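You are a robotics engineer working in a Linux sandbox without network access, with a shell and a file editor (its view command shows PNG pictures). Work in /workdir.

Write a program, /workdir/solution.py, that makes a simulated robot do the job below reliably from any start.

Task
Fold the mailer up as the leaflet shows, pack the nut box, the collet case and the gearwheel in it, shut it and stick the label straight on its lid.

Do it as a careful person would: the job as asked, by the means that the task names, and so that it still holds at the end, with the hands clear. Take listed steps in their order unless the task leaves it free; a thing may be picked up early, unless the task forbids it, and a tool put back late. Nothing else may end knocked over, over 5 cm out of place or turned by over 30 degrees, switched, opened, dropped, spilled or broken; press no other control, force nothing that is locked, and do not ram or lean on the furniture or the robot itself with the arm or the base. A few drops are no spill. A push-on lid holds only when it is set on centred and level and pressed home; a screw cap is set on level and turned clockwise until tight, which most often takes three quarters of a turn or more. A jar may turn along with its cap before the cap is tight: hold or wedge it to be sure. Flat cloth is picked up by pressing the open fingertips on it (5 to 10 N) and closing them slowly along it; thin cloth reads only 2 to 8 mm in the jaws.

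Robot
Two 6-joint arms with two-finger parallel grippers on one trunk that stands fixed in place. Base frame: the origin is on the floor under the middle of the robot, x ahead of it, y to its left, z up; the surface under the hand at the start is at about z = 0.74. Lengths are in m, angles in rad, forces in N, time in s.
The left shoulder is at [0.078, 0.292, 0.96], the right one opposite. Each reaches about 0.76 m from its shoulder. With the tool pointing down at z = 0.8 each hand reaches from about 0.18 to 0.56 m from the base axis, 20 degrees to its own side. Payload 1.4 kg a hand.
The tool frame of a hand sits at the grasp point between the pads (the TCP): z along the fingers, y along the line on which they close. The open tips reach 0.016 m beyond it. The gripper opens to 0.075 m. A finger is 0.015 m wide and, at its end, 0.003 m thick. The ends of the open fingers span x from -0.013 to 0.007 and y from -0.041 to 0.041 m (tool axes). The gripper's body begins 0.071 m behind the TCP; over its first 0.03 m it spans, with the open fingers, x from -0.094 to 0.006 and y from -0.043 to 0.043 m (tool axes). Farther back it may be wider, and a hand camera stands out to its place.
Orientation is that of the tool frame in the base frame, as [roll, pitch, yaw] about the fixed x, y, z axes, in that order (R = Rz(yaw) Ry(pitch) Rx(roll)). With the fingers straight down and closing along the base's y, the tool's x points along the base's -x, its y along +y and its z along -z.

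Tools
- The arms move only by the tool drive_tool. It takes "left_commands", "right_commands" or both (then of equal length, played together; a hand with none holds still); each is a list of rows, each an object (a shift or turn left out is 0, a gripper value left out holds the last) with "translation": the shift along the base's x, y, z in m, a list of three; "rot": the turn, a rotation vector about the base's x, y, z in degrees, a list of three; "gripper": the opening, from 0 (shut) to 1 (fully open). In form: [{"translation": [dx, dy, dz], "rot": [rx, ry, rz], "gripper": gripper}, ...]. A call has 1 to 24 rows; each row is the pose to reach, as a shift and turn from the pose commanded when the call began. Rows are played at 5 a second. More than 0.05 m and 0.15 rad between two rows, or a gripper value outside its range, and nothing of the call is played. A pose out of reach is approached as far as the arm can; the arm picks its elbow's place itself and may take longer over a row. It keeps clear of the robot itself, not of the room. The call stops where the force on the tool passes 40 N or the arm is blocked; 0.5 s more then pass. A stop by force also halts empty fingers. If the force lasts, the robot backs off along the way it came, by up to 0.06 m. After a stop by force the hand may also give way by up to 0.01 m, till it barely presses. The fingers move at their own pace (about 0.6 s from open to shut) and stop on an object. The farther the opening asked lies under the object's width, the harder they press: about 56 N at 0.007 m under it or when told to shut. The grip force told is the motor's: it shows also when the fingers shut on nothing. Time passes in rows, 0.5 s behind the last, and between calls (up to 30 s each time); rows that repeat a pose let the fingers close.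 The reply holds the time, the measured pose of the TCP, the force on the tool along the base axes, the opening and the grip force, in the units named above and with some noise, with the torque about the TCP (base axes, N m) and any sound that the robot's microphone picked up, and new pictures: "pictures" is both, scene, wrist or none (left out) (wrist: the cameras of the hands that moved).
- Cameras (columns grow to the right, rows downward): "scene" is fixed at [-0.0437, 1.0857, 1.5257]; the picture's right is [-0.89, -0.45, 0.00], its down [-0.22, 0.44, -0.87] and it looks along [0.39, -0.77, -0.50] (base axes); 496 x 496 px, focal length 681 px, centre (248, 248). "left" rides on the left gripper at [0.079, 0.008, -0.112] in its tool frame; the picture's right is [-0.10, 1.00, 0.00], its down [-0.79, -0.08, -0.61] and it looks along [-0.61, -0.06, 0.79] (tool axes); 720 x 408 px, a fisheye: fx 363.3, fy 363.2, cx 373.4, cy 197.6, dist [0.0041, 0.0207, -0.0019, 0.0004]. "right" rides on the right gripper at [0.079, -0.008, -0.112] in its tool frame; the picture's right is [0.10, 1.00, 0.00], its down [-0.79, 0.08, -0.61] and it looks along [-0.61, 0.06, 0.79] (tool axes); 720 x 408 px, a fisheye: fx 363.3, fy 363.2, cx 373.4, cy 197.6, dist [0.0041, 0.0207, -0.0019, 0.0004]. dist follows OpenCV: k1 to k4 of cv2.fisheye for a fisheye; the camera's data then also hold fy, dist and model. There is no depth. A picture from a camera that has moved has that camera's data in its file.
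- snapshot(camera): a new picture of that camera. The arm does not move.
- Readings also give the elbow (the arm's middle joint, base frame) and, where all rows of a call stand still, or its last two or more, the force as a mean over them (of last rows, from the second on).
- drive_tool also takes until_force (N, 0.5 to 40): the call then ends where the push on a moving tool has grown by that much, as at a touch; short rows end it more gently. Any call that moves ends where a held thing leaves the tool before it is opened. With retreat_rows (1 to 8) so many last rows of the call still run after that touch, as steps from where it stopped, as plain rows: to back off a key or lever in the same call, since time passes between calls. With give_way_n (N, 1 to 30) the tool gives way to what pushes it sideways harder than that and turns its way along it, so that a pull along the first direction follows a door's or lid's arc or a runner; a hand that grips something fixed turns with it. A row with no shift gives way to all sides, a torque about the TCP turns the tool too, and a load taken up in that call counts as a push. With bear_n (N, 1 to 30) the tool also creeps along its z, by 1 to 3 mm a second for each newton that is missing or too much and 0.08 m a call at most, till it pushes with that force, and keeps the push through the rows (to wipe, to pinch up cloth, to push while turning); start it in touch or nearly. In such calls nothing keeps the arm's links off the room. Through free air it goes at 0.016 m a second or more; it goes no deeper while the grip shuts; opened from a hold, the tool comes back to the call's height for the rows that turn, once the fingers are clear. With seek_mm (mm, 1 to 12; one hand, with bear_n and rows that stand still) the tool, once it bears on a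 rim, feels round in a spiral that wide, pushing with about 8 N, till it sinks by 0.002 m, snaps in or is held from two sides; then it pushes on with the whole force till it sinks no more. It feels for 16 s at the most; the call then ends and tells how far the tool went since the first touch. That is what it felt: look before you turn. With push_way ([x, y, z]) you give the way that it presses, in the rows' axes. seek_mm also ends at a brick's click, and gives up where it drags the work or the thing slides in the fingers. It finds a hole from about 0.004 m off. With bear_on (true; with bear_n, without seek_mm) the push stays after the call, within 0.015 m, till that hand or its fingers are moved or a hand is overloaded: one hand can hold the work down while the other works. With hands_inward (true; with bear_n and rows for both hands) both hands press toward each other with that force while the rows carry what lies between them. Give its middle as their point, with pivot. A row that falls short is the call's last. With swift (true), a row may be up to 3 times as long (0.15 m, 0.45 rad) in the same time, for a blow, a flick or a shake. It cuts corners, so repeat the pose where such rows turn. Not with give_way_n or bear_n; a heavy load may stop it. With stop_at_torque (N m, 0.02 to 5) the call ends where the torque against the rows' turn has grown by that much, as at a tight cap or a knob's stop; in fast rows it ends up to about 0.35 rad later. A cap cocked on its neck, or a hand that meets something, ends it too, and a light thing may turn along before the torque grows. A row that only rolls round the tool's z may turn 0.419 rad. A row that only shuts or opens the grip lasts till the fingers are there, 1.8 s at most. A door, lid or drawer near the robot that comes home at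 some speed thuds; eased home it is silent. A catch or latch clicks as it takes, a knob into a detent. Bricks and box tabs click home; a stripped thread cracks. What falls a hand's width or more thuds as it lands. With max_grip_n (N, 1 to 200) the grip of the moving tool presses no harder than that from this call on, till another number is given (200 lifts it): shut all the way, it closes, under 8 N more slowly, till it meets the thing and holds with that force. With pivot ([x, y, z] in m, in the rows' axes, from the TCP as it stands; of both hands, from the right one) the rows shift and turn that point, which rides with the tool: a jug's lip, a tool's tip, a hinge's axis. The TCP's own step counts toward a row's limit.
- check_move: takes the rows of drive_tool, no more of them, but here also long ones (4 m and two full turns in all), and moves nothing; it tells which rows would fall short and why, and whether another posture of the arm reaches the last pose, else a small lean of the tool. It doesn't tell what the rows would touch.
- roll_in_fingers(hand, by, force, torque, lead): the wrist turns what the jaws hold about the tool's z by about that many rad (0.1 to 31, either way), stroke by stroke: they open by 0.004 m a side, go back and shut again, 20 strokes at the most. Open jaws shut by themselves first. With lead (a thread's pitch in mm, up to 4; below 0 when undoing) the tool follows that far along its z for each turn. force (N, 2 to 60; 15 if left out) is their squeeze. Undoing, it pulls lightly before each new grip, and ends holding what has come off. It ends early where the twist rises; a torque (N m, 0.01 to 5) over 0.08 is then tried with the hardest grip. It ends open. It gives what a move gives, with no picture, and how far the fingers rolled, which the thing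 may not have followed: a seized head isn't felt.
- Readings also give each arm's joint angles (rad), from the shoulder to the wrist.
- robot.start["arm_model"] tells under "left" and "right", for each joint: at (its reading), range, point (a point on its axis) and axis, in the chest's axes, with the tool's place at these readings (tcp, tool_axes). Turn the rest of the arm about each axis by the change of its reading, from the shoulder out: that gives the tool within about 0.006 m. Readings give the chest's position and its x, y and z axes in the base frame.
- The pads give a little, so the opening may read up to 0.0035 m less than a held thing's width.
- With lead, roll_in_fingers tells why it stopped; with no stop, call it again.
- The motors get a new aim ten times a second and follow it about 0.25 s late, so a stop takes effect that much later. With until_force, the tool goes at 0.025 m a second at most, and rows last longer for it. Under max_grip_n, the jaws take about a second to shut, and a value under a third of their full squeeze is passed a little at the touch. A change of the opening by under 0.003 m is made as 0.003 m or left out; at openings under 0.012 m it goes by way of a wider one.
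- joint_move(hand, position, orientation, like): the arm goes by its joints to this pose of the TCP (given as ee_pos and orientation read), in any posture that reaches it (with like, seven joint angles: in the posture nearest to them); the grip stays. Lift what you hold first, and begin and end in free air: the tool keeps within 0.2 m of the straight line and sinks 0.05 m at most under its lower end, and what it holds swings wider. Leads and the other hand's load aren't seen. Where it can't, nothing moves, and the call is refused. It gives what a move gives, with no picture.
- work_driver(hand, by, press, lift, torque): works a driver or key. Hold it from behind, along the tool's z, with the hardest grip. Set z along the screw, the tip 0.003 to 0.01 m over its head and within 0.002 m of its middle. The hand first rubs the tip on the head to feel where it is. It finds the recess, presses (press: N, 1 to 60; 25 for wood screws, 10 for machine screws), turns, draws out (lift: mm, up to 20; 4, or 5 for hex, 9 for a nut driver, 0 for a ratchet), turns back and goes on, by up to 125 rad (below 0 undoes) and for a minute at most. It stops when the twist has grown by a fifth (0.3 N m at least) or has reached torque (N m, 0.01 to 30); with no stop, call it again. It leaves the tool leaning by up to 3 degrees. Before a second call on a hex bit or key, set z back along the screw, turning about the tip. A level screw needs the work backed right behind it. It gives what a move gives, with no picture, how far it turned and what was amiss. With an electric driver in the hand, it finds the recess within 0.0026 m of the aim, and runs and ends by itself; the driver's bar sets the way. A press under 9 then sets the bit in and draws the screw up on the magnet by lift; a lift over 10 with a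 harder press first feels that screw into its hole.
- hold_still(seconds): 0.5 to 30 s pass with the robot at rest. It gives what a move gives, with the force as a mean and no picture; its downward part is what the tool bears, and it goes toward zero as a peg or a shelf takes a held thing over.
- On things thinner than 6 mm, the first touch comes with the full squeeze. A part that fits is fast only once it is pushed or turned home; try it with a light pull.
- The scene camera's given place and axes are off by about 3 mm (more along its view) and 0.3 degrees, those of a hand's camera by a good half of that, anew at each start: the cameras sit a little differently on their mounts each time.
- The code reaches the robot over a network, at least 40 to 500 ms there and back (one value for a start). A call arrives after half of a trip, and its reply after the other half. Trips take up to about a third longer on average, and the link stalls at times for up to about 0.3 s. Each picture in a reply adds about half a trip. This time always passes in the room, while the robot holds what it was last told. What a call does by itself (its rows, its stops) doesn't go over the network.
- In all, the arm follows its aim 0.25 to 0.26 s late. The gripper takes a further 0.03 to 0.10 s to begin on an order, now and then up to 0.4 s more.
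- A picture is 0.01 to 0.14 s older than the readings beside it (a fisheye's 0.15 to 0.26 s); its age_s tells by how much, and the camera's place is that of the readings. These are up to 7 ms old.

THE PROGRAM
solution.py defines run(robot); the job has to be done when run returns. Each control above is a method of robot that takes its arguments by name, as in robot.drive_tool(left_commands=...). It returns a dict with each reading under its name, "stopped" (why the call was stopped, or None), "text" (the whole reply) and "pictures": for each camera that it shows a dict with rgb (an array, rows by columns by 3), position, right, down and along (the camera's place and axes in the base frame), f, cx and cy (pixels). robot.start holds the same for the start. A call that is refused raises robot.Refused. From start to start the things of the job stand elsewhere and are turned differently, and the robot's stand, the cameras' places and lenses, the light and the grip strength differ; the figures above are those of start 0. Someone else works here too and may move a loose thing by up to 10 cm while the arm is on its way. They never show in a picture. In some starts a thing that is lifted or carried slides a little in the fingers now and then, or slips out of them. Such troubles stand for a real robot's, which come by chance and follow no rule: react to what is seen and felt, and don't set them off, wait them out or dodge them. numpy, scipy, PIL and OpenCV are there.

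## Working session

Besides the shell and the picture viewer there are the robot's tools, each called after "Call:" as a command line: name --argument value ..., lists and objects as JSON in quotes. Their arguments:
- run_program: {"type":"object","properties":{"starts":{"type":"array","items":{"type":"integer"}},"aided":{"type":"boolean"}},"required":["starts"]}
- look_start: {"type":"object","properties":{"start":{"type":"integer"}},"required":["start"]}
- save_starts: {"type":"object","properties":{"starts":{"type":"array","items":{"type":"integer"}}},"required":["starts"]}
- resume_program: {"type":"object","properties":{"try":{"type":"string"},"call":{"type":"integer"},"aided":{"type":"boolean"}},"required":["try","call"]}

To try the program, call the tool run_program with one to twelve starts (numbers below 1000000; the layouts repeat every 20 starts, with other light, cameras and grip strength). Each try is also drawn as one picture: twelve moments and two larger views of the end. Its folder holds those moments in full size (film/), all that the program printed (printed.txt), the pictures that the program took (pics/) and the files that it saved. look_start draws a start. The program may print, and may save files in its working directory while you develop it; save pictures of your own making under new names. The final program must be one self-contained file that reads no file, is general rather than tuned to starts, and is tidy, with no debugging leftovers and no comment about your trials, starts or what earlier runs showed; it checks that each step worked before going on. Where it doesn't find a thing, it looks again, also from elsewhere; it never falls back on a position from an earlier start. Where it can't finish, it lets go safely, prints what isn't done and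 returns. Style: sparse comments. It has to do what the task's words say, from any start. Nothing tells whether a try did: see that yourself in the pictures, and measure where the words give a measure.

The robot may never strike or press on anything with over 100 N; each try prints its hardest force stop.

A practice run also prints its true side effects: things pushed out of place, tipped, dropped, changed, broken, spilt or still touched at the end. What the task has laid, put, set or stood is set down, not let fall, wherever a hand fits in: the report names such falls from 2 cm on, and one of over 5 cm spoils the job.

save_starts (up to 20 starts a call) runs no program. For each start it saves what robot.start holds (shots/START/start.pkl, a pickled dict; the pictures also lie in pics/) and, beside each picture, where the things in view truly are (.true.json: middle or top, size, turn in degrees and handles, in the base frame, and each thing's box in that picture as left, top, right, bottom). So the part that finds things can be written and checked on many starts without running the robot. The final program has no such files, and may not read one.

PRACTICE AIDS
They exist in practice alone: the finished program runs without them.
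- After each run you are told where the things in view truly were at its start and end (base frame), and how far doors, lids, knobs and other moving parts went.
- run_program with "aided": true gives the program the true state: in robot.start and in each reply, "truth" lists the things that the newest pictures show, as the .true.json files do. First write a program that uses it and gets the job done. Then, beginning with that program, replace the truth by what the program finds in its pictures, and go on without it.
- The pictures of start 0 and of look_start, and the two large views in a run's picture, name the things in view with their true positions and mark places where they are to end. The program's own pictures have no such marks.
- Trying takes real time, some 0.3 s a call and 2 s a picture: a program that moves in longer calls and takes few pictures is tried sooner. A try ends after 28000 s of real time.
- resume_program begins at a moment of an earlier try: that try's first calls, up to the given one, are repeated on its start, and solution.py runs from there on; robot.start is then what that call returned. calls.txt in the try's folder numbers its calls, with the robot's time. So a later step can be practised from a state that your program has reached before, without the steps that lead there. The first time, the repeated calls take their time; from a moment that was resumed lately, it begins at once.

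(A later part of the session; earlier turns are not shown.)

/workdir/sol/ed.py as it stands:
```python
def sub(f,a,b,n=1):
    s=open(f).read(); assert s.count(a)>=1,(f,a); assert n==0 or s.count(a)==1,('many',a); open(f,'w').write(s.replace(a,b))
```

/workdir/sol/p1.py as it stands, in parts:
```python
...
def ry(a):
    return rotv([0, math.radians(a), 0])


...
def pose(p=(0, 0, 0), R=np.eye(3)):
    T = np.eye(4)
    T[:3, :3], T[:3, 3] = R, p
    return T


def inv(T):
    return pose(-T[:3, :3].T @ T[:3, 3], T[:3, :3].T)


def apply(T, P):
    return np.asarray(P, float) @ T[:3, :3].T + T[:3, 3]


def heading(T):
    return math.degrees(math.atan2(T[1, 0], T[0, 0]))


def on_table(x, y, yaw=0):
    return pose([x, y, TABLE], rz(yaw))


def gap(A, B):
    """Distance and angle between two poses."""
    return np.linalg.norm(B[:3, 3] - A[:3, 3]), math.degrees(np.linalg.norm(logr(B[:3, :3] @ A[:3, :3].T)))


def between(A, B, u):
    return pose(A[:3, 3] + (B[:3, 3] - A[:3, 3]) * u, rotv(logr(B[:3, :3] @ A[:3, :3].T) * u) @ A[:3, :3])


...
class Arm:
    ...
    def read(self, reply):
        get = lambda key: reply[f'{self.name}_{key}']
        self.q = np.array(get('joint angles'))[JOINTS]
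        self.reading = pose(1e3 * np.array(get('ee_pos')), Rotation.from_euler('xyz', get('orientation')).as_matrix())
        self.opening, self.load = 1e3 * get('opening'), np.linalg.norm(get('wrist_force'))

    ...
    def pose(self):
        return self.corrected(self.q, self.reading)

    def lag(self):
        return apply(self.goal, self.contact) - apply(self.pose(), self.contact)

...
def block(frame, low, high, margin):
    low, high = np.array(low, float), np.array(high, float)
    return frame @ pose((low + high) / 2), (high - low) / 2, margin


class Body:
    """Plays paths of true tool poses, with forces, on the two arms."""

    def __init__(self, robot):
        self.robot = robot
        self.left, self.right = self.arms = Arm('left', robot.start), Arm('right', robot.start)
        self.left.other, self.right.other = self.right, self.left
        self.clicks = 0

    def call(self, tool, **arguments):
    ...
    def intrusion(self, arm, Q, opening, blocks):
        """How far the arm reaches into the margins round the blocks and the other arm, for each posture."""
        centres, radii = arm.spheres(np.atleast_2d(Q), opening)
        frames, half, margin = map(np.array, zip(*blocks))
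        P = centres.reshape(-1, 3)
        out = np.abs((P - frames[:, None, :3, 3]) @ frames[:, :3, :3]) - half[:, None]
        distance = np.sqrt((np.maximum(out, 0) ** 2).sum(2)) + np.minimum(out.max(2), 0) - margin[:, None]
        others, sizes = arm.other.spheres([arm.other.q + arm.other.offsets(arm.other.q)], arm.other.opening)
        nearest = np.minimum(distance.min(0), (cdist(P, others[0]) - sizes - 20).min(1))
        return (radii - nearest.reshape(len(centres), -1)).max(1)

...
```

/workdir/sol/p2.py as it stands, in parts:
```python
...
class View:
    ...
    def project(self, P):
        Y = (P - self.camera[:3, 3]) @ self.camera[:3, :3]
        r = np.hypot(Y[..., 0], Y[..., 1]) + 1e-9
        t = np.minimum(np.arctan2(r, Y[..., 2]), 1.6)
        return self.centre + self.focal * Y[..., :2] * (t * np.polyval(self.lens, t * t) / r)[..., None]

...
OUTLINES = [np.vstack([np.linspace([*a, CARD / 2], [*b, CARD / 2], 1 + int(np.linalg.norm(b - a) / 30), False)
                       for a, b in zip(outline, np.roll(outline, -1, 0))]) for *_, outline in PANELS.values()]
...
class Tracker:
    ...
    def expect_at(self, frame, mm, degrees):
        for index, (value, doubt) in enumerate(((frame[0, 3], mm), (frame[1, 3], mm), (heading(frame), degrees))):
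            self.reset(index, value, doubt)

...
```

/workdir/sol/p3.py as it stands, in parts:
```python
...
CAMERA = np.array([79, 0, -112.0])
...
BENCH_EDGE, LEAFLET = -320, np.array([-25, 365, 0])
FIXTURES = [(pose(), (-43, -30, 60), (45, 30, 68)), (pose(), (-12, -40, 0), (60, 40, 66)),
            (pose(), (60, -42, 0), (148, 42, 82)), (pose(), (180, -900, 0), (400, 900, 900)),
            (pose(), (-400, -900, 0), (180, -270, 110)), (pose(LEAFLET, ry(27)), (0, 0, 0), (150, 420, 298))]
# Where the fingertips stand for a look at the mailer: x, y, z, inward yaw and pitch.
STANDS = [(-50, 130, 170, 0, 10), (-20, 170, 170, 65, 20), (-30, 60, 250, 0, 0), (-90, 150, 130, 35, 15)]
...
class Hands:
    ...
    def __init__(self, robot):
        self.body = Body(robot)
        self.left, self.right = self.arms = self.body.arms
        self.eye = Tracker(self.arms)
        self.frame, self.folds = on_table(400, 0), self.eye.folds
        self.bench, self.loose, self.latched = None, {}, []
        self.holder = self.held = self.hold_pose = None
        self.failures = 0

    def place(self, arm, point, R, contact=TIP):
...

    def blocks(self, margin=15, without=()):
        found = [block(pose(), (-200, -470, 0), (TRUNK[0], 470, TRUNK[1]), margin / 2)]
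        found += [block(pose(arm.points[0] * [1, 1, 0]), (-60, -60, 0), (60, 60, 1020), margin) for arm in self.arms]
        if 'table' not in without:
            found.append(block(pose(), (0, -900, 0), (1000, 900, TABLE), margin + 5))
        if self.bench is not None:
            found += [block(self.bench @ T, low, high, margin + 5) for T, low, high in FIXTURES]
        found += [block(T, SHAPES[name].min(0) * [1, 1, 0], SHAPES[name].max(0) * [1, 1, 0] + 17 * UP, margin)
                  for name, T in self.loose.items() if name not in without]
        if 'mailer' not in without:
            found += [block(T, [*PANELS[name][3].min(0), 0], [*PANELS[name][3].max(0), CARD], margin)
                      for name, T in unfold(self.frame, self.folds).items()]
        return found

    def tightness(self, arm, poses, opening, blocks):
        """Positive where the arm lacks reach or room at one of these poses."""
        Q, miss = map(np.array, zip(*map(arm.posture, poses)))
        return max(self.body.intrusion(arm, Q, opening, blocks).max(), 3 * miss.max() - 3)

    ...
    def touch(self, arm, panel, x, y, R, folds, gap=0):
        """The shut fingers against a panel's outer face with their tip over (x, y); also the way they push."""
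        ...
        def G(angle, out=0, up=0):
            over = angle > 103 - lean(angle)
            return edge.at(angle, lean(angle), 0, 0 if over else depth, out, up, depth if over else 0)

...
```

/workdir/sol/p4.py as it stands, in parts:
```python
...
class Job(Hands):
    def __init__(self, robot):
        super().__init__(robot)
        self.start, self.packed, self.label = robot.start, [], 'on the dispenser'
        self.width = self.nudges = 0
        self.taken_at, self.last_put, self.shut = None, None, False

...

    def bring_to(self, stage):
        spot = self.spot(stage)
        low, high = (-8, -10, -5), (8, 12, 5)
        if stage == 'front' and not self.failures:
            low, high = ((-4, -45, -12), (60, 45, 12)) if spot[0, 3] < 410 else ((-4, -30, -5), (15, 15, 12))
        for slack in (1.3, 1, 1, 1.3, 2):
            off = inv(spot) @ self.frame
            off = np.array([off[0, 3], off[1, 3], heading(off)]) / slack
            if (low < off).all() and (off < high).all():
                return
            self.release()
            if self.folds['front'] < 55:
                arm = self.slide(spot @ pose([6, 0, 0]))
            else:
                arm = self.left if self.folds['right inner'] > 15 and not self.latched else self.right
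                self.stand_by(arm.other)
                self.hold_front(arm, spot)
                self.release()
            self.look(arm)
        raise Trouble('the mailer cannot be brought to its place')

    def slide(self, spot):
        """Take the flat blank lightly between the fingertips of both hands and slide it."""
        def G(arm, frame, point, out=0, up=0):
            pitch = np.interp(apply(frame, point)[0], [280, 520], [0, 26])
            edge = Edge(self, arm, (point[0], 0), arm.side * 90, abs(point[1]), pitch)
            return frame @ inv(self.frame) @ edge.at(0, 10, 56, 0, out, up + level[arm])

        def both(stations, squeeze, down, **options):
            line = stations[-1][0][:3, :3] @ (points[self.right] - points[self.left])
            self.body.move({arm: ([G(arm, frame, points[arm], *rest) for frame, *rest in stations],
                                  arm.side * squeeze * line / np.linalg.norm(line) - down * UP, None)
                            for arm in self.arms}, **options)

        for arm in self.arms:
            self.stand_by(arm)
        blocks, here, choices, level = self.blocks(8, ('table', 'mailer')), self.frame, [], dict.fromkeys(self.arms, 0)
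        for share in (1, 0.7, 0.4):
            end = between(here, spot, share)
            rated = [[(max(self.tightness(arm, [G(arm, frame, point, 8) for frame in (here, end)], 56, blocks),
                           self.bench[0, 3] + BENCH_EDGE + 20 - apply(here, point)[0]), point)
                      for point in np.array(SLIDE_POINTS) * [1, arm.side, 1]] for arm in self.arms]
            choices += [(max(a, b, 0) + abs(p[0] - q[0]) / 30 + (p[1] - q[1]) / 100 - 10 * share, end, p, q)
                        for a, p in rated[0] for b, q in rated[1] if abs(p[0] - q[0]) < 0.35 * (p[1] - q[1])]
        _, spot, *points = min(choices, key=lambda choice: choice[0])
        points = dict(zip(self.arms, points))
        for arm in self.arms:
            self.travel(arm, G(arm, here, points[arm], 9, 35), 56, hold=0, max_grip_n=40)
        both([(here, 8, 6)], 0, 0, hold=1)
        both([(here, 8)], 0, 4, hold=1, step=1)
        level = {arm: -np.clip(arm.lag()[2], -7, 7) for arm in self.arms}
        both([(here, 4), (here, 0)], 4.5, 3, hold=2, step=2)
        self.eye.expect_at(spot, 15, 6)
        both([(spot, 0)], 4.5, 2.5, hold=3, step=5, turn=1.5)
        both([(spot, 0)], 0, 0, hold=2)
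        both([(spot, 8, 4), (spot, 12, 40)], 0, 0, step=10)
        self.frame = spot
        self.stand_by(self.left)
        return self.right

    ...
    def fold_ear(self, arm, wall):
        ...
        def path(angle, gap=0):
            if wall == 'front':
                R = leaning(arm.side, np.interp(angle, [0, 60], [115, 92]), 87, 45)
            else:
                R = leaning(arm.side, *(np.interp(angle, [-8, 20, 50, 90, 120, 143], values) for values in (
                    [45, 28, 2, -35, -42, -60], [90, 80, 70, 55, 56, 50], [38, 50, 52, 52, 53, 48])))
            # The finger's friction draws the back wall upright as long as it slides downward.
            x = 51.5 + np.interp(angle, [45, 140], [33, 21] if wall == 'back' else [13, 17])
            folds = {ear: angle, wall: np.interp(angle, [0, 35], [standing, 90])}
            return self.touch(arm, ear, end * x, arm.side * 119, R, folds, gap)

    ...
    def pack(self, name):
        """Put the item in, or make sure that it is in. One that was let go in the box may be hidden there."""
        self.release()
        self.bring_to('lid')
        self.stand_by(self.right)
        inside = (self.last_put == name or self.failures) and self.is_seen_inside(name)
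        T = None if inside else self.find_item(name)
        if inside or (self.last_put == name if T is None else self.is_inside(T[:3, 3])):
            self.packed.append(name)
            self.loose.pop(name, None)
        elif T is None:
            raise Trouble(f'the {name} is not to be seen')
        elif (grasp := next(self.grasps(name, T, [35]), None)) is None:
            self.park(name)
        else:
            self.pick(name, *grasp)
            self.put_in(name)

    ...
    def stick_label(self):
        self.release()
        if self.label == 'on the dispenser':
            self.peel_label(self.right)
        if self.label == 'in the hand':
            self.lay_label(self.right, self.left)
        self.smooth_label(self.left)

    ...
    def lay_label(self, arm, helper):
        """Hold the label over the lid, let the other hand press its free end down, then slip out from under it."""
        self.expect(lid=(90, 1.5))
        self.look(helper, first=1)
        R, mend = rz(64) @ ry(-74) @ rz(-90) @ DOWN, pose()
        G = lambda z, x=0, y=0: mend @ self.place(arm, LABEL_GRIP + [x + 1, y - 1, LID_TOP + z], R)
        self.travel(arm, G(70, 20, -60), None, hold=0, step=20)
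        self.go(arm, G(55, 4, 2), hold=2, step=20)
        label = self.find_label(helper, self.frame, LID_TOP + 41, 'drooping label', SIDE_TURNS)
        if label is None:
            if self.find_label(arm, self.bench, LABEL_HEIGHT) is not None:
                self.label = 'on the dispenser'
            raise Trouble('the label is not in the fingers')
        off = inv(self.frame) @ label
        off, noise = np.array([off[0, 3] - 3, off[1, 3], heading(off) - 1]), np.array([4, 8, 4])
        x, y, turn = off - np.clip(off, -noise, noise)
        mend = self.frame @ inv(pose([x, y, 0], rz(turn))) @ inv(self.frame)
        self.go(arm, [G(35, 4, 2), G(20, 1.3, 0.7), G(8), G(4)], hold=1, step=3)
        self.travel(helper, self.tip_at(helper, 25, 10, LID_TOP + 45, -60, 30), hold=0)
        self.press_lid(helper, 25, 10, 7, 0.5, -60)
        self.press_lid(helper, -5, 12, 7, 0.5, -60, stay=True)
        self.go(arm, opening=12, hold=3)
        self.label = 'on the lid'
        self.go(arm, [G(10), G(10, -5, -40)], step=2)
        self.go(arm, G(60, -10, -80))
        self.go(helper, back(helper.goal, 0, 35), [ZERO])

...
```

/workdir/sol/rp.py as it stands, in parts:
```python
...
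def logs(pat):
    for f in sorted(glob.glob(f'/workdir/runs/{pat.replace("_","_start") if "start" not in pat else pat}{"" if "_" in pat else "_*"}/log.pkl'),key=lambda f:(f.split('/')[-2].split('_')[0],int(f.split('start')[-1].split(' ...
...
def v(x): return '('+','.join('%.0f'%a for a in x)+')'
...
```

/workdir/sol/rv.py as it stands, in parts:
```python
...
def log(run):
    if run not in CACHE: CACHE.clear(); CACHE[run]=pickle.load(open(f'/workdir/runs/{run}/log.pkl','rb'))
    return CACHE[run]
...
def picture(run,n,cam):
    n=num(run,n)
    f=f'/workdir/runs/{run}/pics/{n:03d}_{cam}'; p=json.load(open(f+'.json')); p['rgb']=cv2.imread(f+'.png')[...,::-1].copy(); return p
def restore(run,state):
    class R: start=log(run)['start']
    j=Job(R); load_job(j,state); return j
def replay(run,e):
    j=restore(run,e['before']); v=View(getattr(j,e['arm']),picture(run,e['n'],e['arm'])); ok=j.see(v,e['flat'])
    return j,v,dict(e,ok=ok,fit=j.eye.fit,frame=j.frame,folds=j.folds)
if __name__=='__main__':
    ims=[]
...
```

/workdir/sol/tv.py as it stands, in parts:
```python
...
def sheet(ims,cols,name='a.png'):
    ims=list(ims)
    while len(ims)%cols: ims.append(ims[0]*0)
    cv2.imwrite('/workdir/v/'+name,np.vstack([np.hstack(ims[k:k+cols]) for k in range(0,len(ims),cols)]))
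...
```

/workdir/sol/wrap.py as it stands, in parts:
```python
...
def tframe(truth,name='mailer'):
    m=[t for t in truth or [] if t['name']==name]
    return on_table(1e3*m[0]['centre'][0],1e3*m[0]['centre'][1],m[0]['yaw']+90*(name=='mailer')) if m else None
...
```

```bash
cd /workdir/sol; export OMP_NUM_THREADS=1 OPENBLAS_NUM_THREADS=1; cat > e5.py <<'E'
from ed import sub
sub('p1.py','''        frames, half, margin = map(np.array, zip(*blocks))
        P = centres.reshape(-1, 3)
        out = np.abs((P - frames[:, None, :3, 3]) @ frames[:, :3, :3]) - half[:, None]
        distance = np.sqrt((np.maximum(out, 0) ** 2).sum(2)) + np.minimum(out.max(2), 0) - margin[:, None]
''','''        P = centres.reshape(-1, 3)
''')
sub('p1.py','np.minimum(distance.min(0), (cdist','np.minimum(clearance(P, blocks), (cdist')
sub('p1.py','''class Body:
''','''def clearance(P, blocks):
    """How far each point stays outside the margins round these blocks."""
    frames, half, margin = map(np.array, zip(*blocks))
    out = np.abs((P - frames[:, None, :3, 3]) @ frames[:, :3, :3]) - half[:, None]
    return (np.sqrt((np.maximum(out, 0) ** 2).sum(2)) + np.minimum(out.max(2), 0) - margin[:, None]).min(0)


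class Body:
''')
sub('p3.py','''            found += [block(self.bench @ T, low, high, margin + 5) for T, low, high in FIXTURES]
''','''            found += self.fixtures(margin + 5)
''')
sub('p3.py','''    def blocks(self''','''    def fixtures(self, margin):
        return [block(self.bench @ T, low, high, margin) for T, low, high in FIXTURES]

    def blocks(self''')
sub('p4.py','''    def slide(self, spot):
''','''    def way_round(self, spot):
        """A stop on the way to this spot that keeps the flat blank off the dispenser and the leaflet."""
        outline, fixtures = np.vstack(OUTLINES), self.fixtures(14)

        def via(shift):
            return pose([*shift, 0]) @ between(self.frame, spot, 0.4)

        def cost(shift):
            frames = [between(via(shift), end, u) for end in (self.frame, spot) for u in np.linspace(0, 0.9, 7)]
            rubs = [min(clearance(apply(frame, outline), fixtures).min(), 0) for frame in frames]
            return np.square(rubs).sum() + np.square(shift).sum() / 30

        return via(min(((x, y) for x in (0, -15, -30) for y in range(-36, 37, 12)), key=cost))

    def slide(self, spot, wide):
''')
sub('p4.py','''        for share in (1, 0.7, 0.4):
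            end = between(here, spot, share)
            rated = [[(max(self.tightness(arm, [G(arm, frame, point, 8) for frame in (here, end)], 56, blocks),''','''        via = self.way_round(spot)
        for share in (1, 0.5, 0):
            end = between(via, spot, share)
            rated = [[(max(self.tightness(arm, [G(arm, frame, point, 8) for frame in (here, via, end)], 56, blocks),''')
sub('p4.py','/ 100 - 10 * share, end','/ 100 - 6 * share, end')
sub('p4.py','''G(arm, here, points[arm], 9, 35), 56, hold=0, max_grip_n=40)
        both([(here, 8, 6)], 0, 0, hold=1)
        both([(here, 8)], 0, 4, hold=1, step=1)''','''G(arm, here, points[arm], wide, 35), 56, hold=0, max_grip_n=40)
        both([(here, wide, 6)], 0, 0, hold=1)
        both([(here, wide)], 0, 4, hold=1, step=1)''')
sub('p4.py','''        self.eye.expect_at(spot, 15, 6)
        both([(spot, 0)], 4.5, 2.5, hold=3, step=5, turn=1.5)
''','''        if self.lag(self.left)[1] - self.lag(self.right)[1] > 20:  # a fingertip has gone over the edge
            spot = here
        else:
            both([(via, 0), (spot, 0)], 4.5, 2.5, hold=3, step=5, turn=1.5)
        self.eye.expect_at(spot, 15, 6)
''')
sub('p4.py','''        for slack in (1.3, 1, 1, 1.3, 2):''','''        for slack, wide in zip((1.3, 1, 1, 1.3, 2), (9, 13, 16, 11, 14)):''')
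sub('p4.py','self.slide(spot @ pose([6, 0, 0]))','self.slide(spot @ pose([6, 0, 0]), wide)')
sub('p4.py','''        self.failures = 0
        for _ in range(most):''','''        self.failures = 0
        for self.attempt in range(most):''')
sub('p4.py','self.width = self.nudges = 0','self.width = self.nudges = self.attempt = 0')
sub('p4.py','''            return self.touch(arm, ear, end * x, arm.side * 119, R, folds, gap)''','''            return self.touch(arm, ear, end * x, arm.side * (119, 112, 107)[self.attempt % 3], R, folds, gap)''')
E
python3 e5.py; sed -n '162,164p' p2.py; cat > t56.py <<'E'
import sys
src=open('rv.py').read(); exec(src[:src.index("if __name__")])
for pat in sys.argv[1:]:
  for name,L in rp.logs(pat):
    a=[a for a in L['acts'] if a['step']==2][0]; j=restore(name,a['cp']); spot=j.spot('front')@pose([6,0,0]); via=j.way_round(spot); mid=between(j.frame,spot,.4)
    O=np.vstack(OUTLINES); cl=lambda via:min(clearance(apply(between(via,e,u),O),j.fixtures(0)).min() for e in(j.frame,spot) for u in np.linspace(0,1,11))
    print(name[9:],'h%.0f'%heading(j.frame),rp.v((via-mid)[:2,3]),'%.0f>%.0f (%.0f)'%(cl(mid),cl(via),clearance(apply(j.frame,O),j.fixtures(0)).min()),end=' | ')
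E
python3 t56.py 121 122
```

```text
OUTLINES = [np.vstack([np.linspace([*a, CARD / 2], [*b, CARD / 2], 1 + int(np.linalg.norm(b - a) / 30), False)
                       for a, b in zip(outline, np.roll(outline, -1, 0))]) for *_, outline in PANELS.values()]
SLIP_DOUBT = np.r_[[0.7] * 3, [0.002] * 3]
22 h30 (-30,-36) -13>-3 (-3) | 23 h3 (0,-36) 1>1 (1) | 24 h-4 (0,0) 10>10 (10) | 25 h2 (0,-12) 8>8 (8) | 26 h-10 (-15,-12) 7>7 (7) | 8 h12 (0,0) 14>14 (15) | 29 h5 (0,0) 15>15 (25) | 31 h-7 (0,0) 15>15 (20) | 32 h-20 (-30,24) -2>4 (4) | 35 h9 (0,-24) 5>5 (5) | 37 h-1 (-15,-36) -4>-4 (-4) | 38 h20 (-15,-24) -5>15 (16) | 40 h-2 (0,0) 25>25 (32) | 41 h-8 (0,0) 15>15 (15) | 42 h30 (-30,-36) -12>-2 (-2) | 45 h2 (0,-24) 8>8 (8) | 47 h3 (-30,0) 2>2 (2) | 48 h11 (0,0) 14>14 (15) | 50 h-27 (-30,0) -2>-2 (4) | 53 h16 (-30,-12) -3>12 (15) | 54 h-19 (0,24) 2>2 (2) | 56 h-20 (0,12) 9>15 (19) | 57 h-2 (-15,-36) -2>-2 (-2) | 59 h-4 (0,0) 15>15 (23) | 
```

```bash
cd /workdir/sol; export OMP_NUM_THREADS=1 OPENBLAS_NUM_THREADS=1; cat > t57.py <<'E'
import sys
src=open('rv.py').read(); exec(src[:src.index("if __name__")])
ims=[]
for run,n in(('122_start56',62),('122_start42',52),('121_start32',None),('122_start50',None)):
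    L=log(run); e=[e for e in L['sees'] if (e['n']==n if n else 'bring_to' in ''.join(e['where']))][0]; j,v,r=replay(run,e); im=picture(run,e['n'],e['arm'])['rgb'][...,::-1].copy()
    lab=[t for c in L['calls'] for t in c['truth'] or [] if t['name']=='label'][0]['centre']
    print(run,'bench err',j.bench[:2,3]-1e3*np.array(lab[:2]),'frame err',(j.frame-e['TF'])[:2,3] if e['TF'] is not None else None,clearance(apply(j.frame,np.vstack(OUTLINES)),j.fixtures(0)).min())
    for poly in([(-12,-40),(60,-40),(60,40),(-12,40)],[(-25,500),(-25,365),(140,365)]):
        P=np.vstack([np.linspace([*a,2],[*b,2],10) for a,b in zip(poly,poly[1:]+poly[:len(poly)==4])]); cv2.polylines(im,[np.int32(v.project(apply(j.bench,P)))],False,(0,0,255),1)
    ims.append(im)
sheet(ims,2)
E
python3 t57.py
```

```text
122_start56 bench err [-2.7  4.1] frame err [-4.8  7.2] 4.499715144817856
122_start42 bench err [-15.6  -5.7] frame err [-10.7  -3.7] -22.22368977340102
121_start32 bench err [-3.7  4.3] frame err [-0.7  2.1] 21.839642848237503
122_start50 bench err [-17.3  -4.5] frame err [-9.9 -5.1] 18.584991761121955
```

View /workdir/v/a.png

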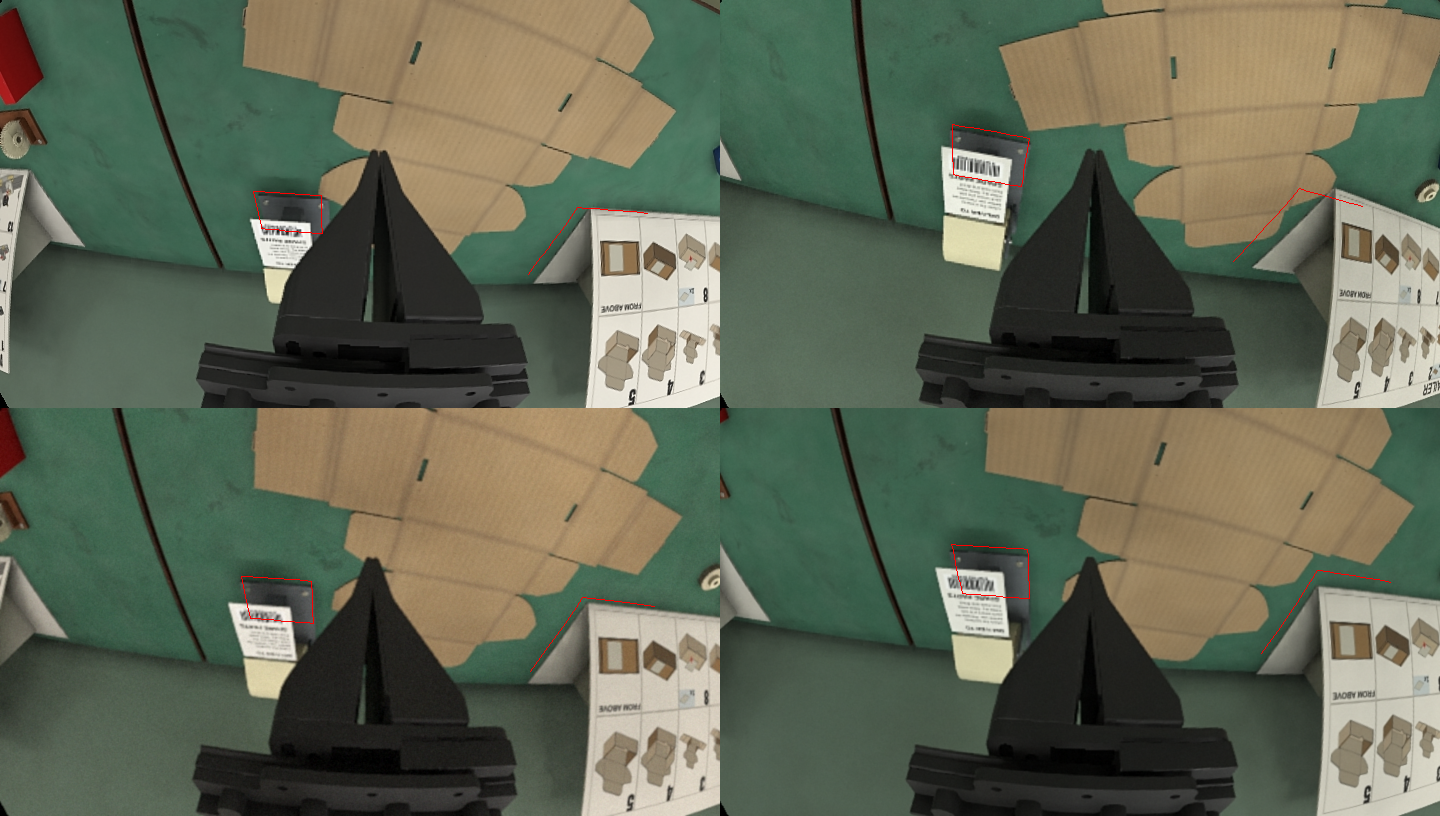

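```bash
cd /workdir/sol; export OMP_NUM_THREADS=1 OPENBLAS_NUM_THREADS=1; cat > t47.py <<'E'
import sys
src=open('rv.py').read(); exec(src[:src.index("if __name__")])
for name,L in rp.logs(sys.argv[1]):
    M=None; Ms={}
    for c in L['calls']:
        T=tframe(c['truth']); M=M if T is None else T; Ms[c['n']]=M
    es=[e for e in L['finds'] if any('lay_label' in w for w in e['where'])]
    if not es: continue
    e=es[-1]; j=restore(name,e['job']); T=e['T']
    loc=lambda F,T:np.array([*(inv(F)@T)[:2,3],(heading(inv(F)@T)+90)%180-90])
    t=[t for c in L['calls'] if c['n']==e['n'] for t in c['truth'] if t['name']=='label'][0]
    last=[t for c in L['calls'] for t in c['truth'] or [] if t['name']=='label'][-1]
    tl=lambda t,M:loc(M,on_table(1e3*t['centre'][0],1e3*t['centre'][1],t['yaw']+90))
    f=[e for e in L['finds'] if any('smooth' in w for w in e['where'])]
    ins=' '.join(e['name'][0]+('-' if e['T'] is None else '+') for e in L['finds'] if any('seen_inside' in w for w in e['where']))
    print(name[9:],len(es),None if T is None else rp.v(loc(j.frame,T)),'true',rp.v(tl(t,Ms[e['n']])),round(t['centre'][2]*1e3-740),'end',rp.v(tl(last,M)),'seen',len(f),rp.v(loc(f[-1]['job']['job']['frame'],f[-1]['T'])),'cam',rp.v(apply(inv(j.frame),apply(j.left.pose(),CAMERA))),ins)
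E
python3 t47.py 122
```

```text
40 1 (8,4,-7) true (5,2,2) 106 end (1,4,3) seen 1 (-0,2,3) cam (1,129,301) n- n- n- n+ c+ g+
41 1 (3,3,-9) true (3,-1,1) 108 end (-2,3,6) seen 1 (-5,1,6) cam (-37,141,289) n+ c+ g+
42 1 (4,3,1) true (5,-2,2) 105 end (2,-1,0) seen 1 (-0,-5,-1) cam (-44,173,256) n- n- n- c+ g+
45 1 (4,1,-7) true (1,2,1) 109 end (-2,2,5) seen 1 (-2,0,4) cam (-1,97,318) n+ c+ g+
47 1 (7,0,-10) true (6,-1,1) 110 end (2,-0,6) seen 1 (1,-2,6) cam (1,130,300) n+ c+ g+
50 1 (7,3,-9) true (5,2,1) 108 end (2,3,6) seen 1 (-1,1,6) cam (4,129,301) n- n- n- n+ c+ g+
53 1 (3,5,-7) true (2,1,3) 109 end (-1,3,6) seen 1 (-4,2,4) cam (-1,162,272) n+ c+ g+
54 1 (8,3,-6) true (6,1,1) 108 end (1,2,3) seen 1 (-1,-0,2) cam (2,131,301) n- n- n- n+ c- c+ g+
56 1 (7,7,-8) true (5,3,2) 109 end (0,5,4) seen 1 (-3,2,4) cam (1,130,300) n- n+ c- c- c+ g+
57 1 (5,1,-7) true (1,1,2) 110 end (-2,3,4) seen 1 (-3,3,3) cam (0,161,275) n+ c+ g+
59 1 (5,4,-6) true (4,1,3) 109 end (0,3,4) seen 1 (-4,2,3) cam (-34,141,289) n+ c+ g+
```

```bash
cd /workdir/sol; export OMP_NUM_THREADS=1 OPENBLAS_NUM_THREADS=1; cat > e6.py <<'E'
from ed import sub
sub('p4.py','''        off = inv(self.frame) @ label
        off, noise = np.array([off[0, 3] - 3, off[1, 3], heading(off) - 1]), np.array([4, 8, 4])
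        x, y, turn = off - np.clip(off, -noise, noise)
''','''        seen = self.offset(self.frame, label)
        x, y, turn = seen - np.clip(seen, (3, -5, -13), (8, 8, 3))  # how a well-held label looks as it droops and twists
''')
sub('p4.py','''            off = inv(spot) @ self.frame
            off = np.array([off[0, 3], off[1, 3], heading(off)]) / slack
''','''            off = offset(spot, self.frame) / slack
''')
sub('p4.py','self.offset(','offset(')
sub('p1.py','''def gap(A, B):''','''def offset(A, B):
    """Pose B as seen from pose A on the table: x, y and heading."""
    T = inv(A) @ B
    return np.array([T[0, 3], T[1, 3], heading(T)])


def gap(A, B):''')
sub('p3.py','''FIXTURES = [(pose(), (-43, -30, 60), (45, 30, 68)), (pose(), (-12, -40, 0), (60, 40, 66)),
            (pose(), (60, -42, 0), (148, 42, 82)), (pose(), (180, -900, 0), (400, 900, 900)),
            (pose(), (-400, -900, 0), (180, -270, 110)), (pose(LEAFLET, ry(27)), (0, 0, 0), (150, 420, 298))]
''','''DISPENSER = [(pose(), (-43, -30, 60), (45, 30, 68)), (pose(), (-12, -40, 0), (60, 40, 66)),
             (pose(), (60, -42, 0), (148, 42, 82))]
FIXTURES = DISPENSER + [(pose(), (180, -900, 0), (400, 900, 900)), (pose(), (-400, -900, 0), (180, -270, 110)),
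                        (pose(LEAFLET, ry(27)), (0, 0, 0), (150, 420, 298))]
''')
sub('p3.py','''    def fixtures(self, margin):
        return [block(self.bench @ T, low, high, margin) for T, low, high in FIXTURES]''','''    def fixtures(self, margin, parts=FIXTURES):
        return [block(self.bench @ T, low, high, margin) for T, low, high in parts]''')
sub('p4.py','np.vstack(OUTLINES), self.fixtures(14)','np.vstack(OUTLINES), self.fixtures(10) + self.fixtures(32, DISPENSER)')
sub('p4.py','''        for self.attempt in range(most):
''','''        for attempt in range(most):
            self.attempt = attempt
''')
E
python3 e6.py; python3 t56.py 121 122; echo; STOP=front ONLY='slide' timeout 500 python3 dry.py 2 10 12 16 17 18 14 13; ./mk FIX=0 LAST=5 cp=122_48:213
```

```text
22 h30 (-30,-24) -13>-3 (-3) | 23 h3 (0,-24) 1>1 (1) | 24 h-4 (-15,36) 10>4 (10) | 25 h2 (0,0) 8>8 (8) | 26 h-10 (0,0) 7>7 (7) | 8 h12 (0,0) 14>14 (15) | 29 h5 (0,0) 15>15 (25) | 31 h-7 (0,0) 15>15 (20) | 32 h-20 (-30,36) -2>4 (4) | 35 h9 (0,-12) 5>5 (5) | 37 h-1 (0,-36) -4>-4 (-4) | 38 h20 (0,-24) -5>10 (16) | 40 h-2 (0,0) 25>25 (32) | 41 h-8 (0,24) 15>13 (15) | 42 h30 (-30,-24) -12>-2 (-2) | 45 h2 (0,-12) 8>8 (8) | 47 h3 (-30,0) 2>2 (2) | 48 h11 (0,0) 14>14 (15) | 50 h-27 (-30,12) -2>-2 (4) | 53 h16 (-15,-12) -3>8 (15) | 54 h-19 (-15,36) 2>2 (2) | 56 h-20 (-30,36) 9>19 (19) | 57 h-2 (0,-24) -2>-2 (-2) | 59 h-4 (0,24) 15>9 (23) | 
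10 c lx 0.46 calls 110 t 302; 2 cc lx 0.46 calls 126 t 334; 12 c lx 0.51 calls 90 t 239; 16 c lx 0.61 calls 90 t 233; 18 c lx 0.51 calls 94 t 247; 17 cc lx 0.46 calls 106 t 279; 14 c lx 0.61 calls 91 t 237; 13  lx 0.56 calls 77 t 206; raise_front.bring_to.slide l dev2 17:-6
raise_front.bring_to.slide l dev5 2:-9
raise_front.bring_to.slide l slab 13:2
raise_front.bring_to.slide r dev2 10:-5 12:-6
raise_front.bring_to.slide r label 2:8 10:11 18:10
resume 122_start48 at call 213 folding the right back ear in
```

Call:
resume_program --try "122_start48" --call 213 --aided true

```text
start 48: the program ran to its end; ended at 728 s after 33 calls; force stops 0; side effects: spares box is still touched; picture: runs/124_start48/film.png
truly, at the start (base frame, m): mailer middle [0.376, -0.141, 0.741], turned -81.0 degrees; nut box middle [0.44, 0.167, 0.748], turned -107.0 degrees; mailer inside top [0.38, -0.14, 0.743], turned -81.0 degrees; collet case middle [0.338, 0.378, 0.748], turned -127.0 degrees; gearwheel middle [0.311, 0.197, 0.748], turned -37.0 degrees; label middle [0.51, -0.33, 0.806], turned -90.0 degrees; mailer left front ear middle [0.278, -0.053, 0.741], turned to -0.0 degrees (shut 90.0, open 0.0); mailer front wall middle [0.293, -0.154, 0.741], turned to 0.0 degrees (shut 90.0, open 0.0); mailer left outer wall middle [0.357, -0.026, 0.741], turned to -0.0 degrees (shut 90.0, open 0.0); mailer left wall top middle [0.352, 0.009, 0.741], turned to -0.0 degrees (shut 90.0, open 0.0); mailer left inner wall middle [0.346, 0.043, 0.741], turned to -0.0 degrees (shut 90.0, open 0.0); mailer left back ear middle [0.441, -0.027, 0.741], turned to 0.0 degrees (shut 90.0, open 0.0); mailer back wall middle [0.459, -0.128, 0.741], turned to -0.0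 degrees (shut 90.0, open 0.0); mailer right front ear middle [0.31, -0.255, 0.741], turned to -0.0 degrees (shut 90.0, open 0.0); mailer right outer wall middle [0.394, -0.255, 0.741], turned to -0.0 degrees (shut 90.0, open 0.0); mailer right back ear middle [0.473, -0.229, 0.741], turned to 0.0 degrees (shut 90.0, open 0.0)
truly, at the end (base frame, m): mailer middle [0.366, -0.07, 0.741], turned -92.0 degrees; nut box middle [0.442, 0.202, 0.748], turned -72.0 degrees; mailer inside top [0.37, -0.07, 0.743], turned -92.0 degrees; collet case middle [0.338, 0.378, 0.748], turned -127.0 degrees; gearwheel middle [0.292, 0.213, 0.748], turned -48.0 degrees; label middle [0.51, -0.33, 0.806], turned -90.0 degrees; mailer left outer wall middle [0.37, 0.046, 0.742], turned to 0.2 degrees (shut 90.0, open 0.0); mailer left front ear middle [0.311, 0.035, 0.772], turned to -5.3 degrees (shut 90.0, open 0.0); mailer left back ear middle [0.434, 0.03, 0.77], turned to -11.1 degrees (shut 90.0, open 0.0); mailer left wall top middle [0.372, 0.082, 0.742], turned to -0.1 degrees (shut 90.0, open 0.0); mailer front wall middle [0.308, -0.068, 0.773], turned to 79.5 degrees (shut 90.0, open 0.0); mailer back wall middle [0.426, -0.072, 0.773], turned to 74.7 degrees (shut 90.0, open 0.0); mailer left inner wall middle [0.373, 0.117, 0.742], turned to 0.1 degrees (shut 90.0, open 0.0); mailer left lid wing middle [0.45, 0.023, 0.852], turned to 1.2 degrees (shut 90.0, open 0.0); mailer lid middle [0.447, -0.073, 0.853], turned to 0.9 degrees (shut 90.0, open 0.0); mailer right lid wing middle [0.438, -0.168, 0.853], turned to 11.4 degrees (shut 90.0, open 0.0)
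truly, parts that move: mailer left front ear turns from 90 (shut) to 0 (open) degrees: -0 at the start, -5.3 to -0 on the way, -5.3 at the end; mailer front wall turns from 90 (shut) to 0 (open) degrees: 0 at the start, 0 to 83.6 on the way, 79.5 at the end; mailer left outer wall turns from 90 (shut) to 0 (open) degrees: -0 at the start, -0 to 0.2 on the way, 0.2 at the end; mailer left wall top turns from 90 (shut) to 0 (open) degrees: -0 at the start, -0.1 to -0 on the way, -0.1 at the end; mailer left inner wall turns from 90 (shut) to 0 (open) degrees: -0 at the start, -0 to 0.1 on the way, 0.1 at the end; mailer left back ear turns from 90 (shut) to 0 (open) degrees: 0 at the start, -11.1 to 0 on the way, -11.1 at the end; mailer back wall turns from 90 (shut) to 0 (open) degrees: -0 at the start, -0 to 79.5 on the way, 74.7 at the end; mailer right front ear turns from 90 (shut) to 0 (open) degrees: -0 at the start, -2.7 to 135.3 on the way, 79.9 at the end
from 122_start48 213
last t727 troubles 0
```

```bash
cd /workdir/sol; ls; cat mk; wc -l p1.py p2.py p3.py p4.py
```

```text
cal.pkl
dry.py
dv.py
dv0.py
e1.py
e2.py
e3.py
e4.py
e5.py
e6.py
ed.py
ev.py
fv.py
mk
old
opt.py
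p1.py
p2.py
p3.py
p4.keep
p4.py
rec.py
rp.py
rv.py
s1.py
sc.py
t0.py
t1.py
t10.py
t11.py
t12.py
t13.py
t14.py
t15.py
t2.py
t20.py
t21.py
t22.py
t23.py
t3.py
t30.py
t31.py
t32.py
t33.py
t34.py
t35.py
t36.py
t37.py
t38.py
t39.py
t4.py
t40.py
t41.py
t42.py
t43.py
t44.py
t45.py
t46.py
t47.py
t48.py
t49.py
t5.py
t50.py
t51.py
t52.py
t53.py
t54.py
t55.py
t56.py
t57.py
t6.py
t7.py
t8.py
t9.py
tv.py
wrap.py
x1.py
x2.py
x3.py
xp.py
xq
xx.py
#!/usr/bin/env python3
# mk [final] | mk KEY=VALUE ... [cp=RUN:N]
import sys,pickle,base64,glob,py_compile
src=''.join(open(f'/workdir/sol/p{i}.py').read() for i in(1,2,3,4)); O=dict(TMAX='4000',LAST='99',FIX='12',SCENE='1',FILM='()',CP='None'); extra=''
if sys.argv[1:]!=['final']:
    for a in sys.argv[1:]:
        k,v=a.split('=',1)
        if k=='cp':
            C=[]
            for w in v.split(','):
                r,n=w.split(':'); r=r if 'start' in r else r.replace('_','_start'); L=pickle.load(open(glob.glob(f'/workdir/runs/{r}/log.pkl')[0],'rb')); e=[e for e in L['acts']+([dict(cp=L['last'],n=L['calls'][-1]['n'],t=L['calls'][-1]['t'],step=L['acts'][-1]['step'],what='end')] if 'last' in L else []) if e['n']<=int(n)][-1]
                C.append(dict(start=L['start'],cp=e['cp'],n=e['n'],step=e['step'],t=e['t'],run=r)); print('resume',r,'at call',e['n'],e['what'])
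            O['CP']='pickle.loads(__import__("zlib").decompress(__import__("base64").b64decode(%r)))'%base64.b64encode(__import__('zlib').compress(pickle.dumps(C)))
        elif k=='x': extra=open(v).read()
        else: O[k]=v
    src+=open('/workdir/sol/wrap.py').read()+''.join(f'{k}={v}\n' for k,v in O.items())+extra
open('/workdir/solution.py','w').write(src); py_compile.compile('/workdir/solution.py',doraise=True)
   437 p1.py
   437 p2.py
   313 p3.py
   837 p4.py
  2024 total
```

```bash
cd /workdir/sol; export OMP_NUM_THREADS=1 OPENBLAS_NUM_THREADS=1; ./mk TMAX=3600 FIX=0; cat wrap.py | head -120
```

```text
# ================================================================ dev wrapper
import pickle, sys, traceback, time
NAMES={'front wall':'front','back wall':'back','lid':'lid','tuck flap':'flap'}
for _w in('left','right'): NAMES.update({f'{_w} {a}':f'{_w} {b}' for a,b in(('front ear',)*2,('back ear',)*2,('outer wall','outer'),('wall top','top'),('inner wall','inner'),('lid wing','wing'))})
class Done(BaseException): pass
LOG=dict(calls=[],sees=[],acts=[],finds=[]); D=dict(n=0,t=0,truth=None,job=None,folds={})
ARMKEYS='q reading opening load command goal force torque contact cast in_step'.split()
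def dump_job(job):
    import copy
    d={k:v for k,v in vars(job).items() if k not in('body','left','right','arms','eye','holder','start')}
    return copy.deepcopy(dict(job=d,holder=job.holder and job.holder.name,state=job.eye.state,doubt=job.eye.doubt,clicks=job.body.clicks,arms=[{k:getattr(a,k) for k in ARMKEYS} for a in job.arms]))
def load_job(job,s):
    import copy; s=copy.deepcopy(s)
    vars(job).update(s['job']); job.holder=s['holder'] and getattr(job,s['holder']); job.eye.state[:]=s['state']; job.eye.doubt=s['doubt']; job.body.clicks=s['clicks']
    for a,d in zip(job.arms,s['arms']): vars(a).update(d)
def stack():
    names=[]; f=sys._getframe(2)
    while f and f.f_code.co_name not in('achieve','run'):
        if f.f_code.co_name not in('go','move','play','<lambda>','both','_call','_see','act','_find','<genexpr>'): names.append(f'{f.f_code.co_name}:{f.f_lineno}')
        f=f.f_back
    return names[::-1]
def tfolds(truth): return {NAMES[t['name'][7:]]:t['now'] for t in truth or [] if t['name'][7:] in NAMES and 'now' in t}
def tframe(truth,name='mailer'):
    m=[t for t in truth or [] if t['name']==name]
    return on_table(1e3*m[0]['centre'][0],1e3*m[0]['centre'][1],m[0]['yaw']+90*(name=='mailer')) if m else None
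_real_call,_real_see,_real_find=Body.call,Hands.see,find_thing
def _call(body,tool,**k):
    if tool=='hold_still' and SCENE and k['seconds']>=2 and 'latch' not in ''.join(stack()): _call(body,'snapshot',camera='scene')
    if tool=='drive_tool' and any(w in ''.join(stack()[-2:]) for w in FILM): k['pictures']='scene'
    r=_real_call(body,tool,**k); D['n']+=1; D['t']=r.get('clock',D['t']); D['truth']=r.get('truth') if r.get('pictures') else None; job=D['job']
    LOG['calls'].append(dict(n=D['n'],t=D['t'],tool=tool,where=stack(),stopped=r.get('stopped'),heard=re.findall('heard.*',r['text']),truth=D['truth'],pic=bool(r.get('pictures')),frame=job.frame,moved=[h[0] for h in('left','right') if h+'_commands' in k],
        arms={a.name[0]:dict(goal=a.goal,pose=a.pose(),contact=a.contact,force=a.force,felt=r.get(a.name+'_wrist_force'),opening=a.opening,grip=r.get(a.name+'_gripper_force'),q=a.q) for a in body.arms}))
    if D['t']>TMAX: raise Done
    return r
def _see(job,view,flat=False):
    before=dump_job(job); t=time.process_time(); ok=_real_see(job,view,flat); tf=tfolds(D['truth']); fixed=[]; folds=dict(job.folds)
    for h,v in tf.items():
        if FIX and abs(job.folds[h]-v)>FIX: job.eye.expect(h,v,2); fixed.append(h)
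    job.folds=job.eye.folds
    LOG['sees'].append(dict(n=D['n'],t=D['t'],arm=view.arm.name,flat=flat,before=before,ok=ok,fit=getattr(job.eye,'fit',0),frame=job.frame,folds=folds,doubt=np.sqrt(np.diag(job.eye.doubt)),truth=D['truth'],tf=tf,TF=tframe(D['truth']),fixed=fixed,where=stack(),cpu=time.process_time()-t,state=job.eye.state.copy()))
    return ok
def _find(view,name,h,where):
    T=_real_find(view,name,h,where); LOG['finds'].append(dict(n=D['n'],arm=view.arm.name,name=name,h=h,T=T,true=tframe(D['truth'],name.split('drooping ')[-1]),where=stack(),job=dump_job(D['job']) if T is None or 'label' in name or 'inside' in ''.join(stack()) else None)); return T
Body.call,Hands.see,find_thing=_call,_see,_find
def save(): pickle.dump(LOG,open('log.pkl','wb'))
def begin(robot):
    global CP
    if CP: CP=min(CP,key=lambda c:abs(c['t']-robot.start['clock'])); print('from',CP['run'],CP['n'])
    start=CP['start'] if CP else {k:v for k,v in robot.start.items() if k not in('pictures','truth')}
    class R:
        def __getattr__(s,k): return start if k=='start' else getattr(robot,k)
    LOG['start']=start; job=D['job']=Job(R())
    if CP: load_job(job,CP['cp']); D['n']=CP['n']; D['t']=CP['t']
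    return job
EXP={}
def run(robot):
    job=begin(robot); end='finished'
    if CP and CP['run'] in EXP:
        try: EXP[CP['run']](job)
        except Exception: print(traceback.format_exc()[-400:])
        LOG['end']='exp'; return save()
    try:
        for i,(what,done,action,most) in enumerate(job.steps()):
            if CP and i<CP['step']: continue
            if i>LAST: end='last'; break
            def act():
                e=dict(step=i,what=what,n=D['n'],t=D['t'],cp=dump_job(job),trouble=None); LOG['acts'].append(e); save()
                try: action()
                except (Trouble,robot.Refused) as x:
                    e['trouble']=str(x)[:150]+' @'+'.'.join(f'{f.name}:{f.lineno}' for f in traceback.extract_tb(x.__traceback__)[1:] if f.name not in('go','move','play'))+f' n{D["n"]}'
                    if SCENE: job.body.call('snapshot',camera='scene')
                    raise
            if not job.achieve(done,act,most): end='NOT DONE '+what; break
        else: job.finish()
    except Done: end='time at '+what
    except Exception: end=traceback.format_exc()[-500:]
    LOG['end']=end; LOG['last']=dump_job(job); save()
    print(f'{end} t{D["t"]:.0f} troubles {sum(bool(a["trouble"]) for a in LOG["acts"])}')
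```

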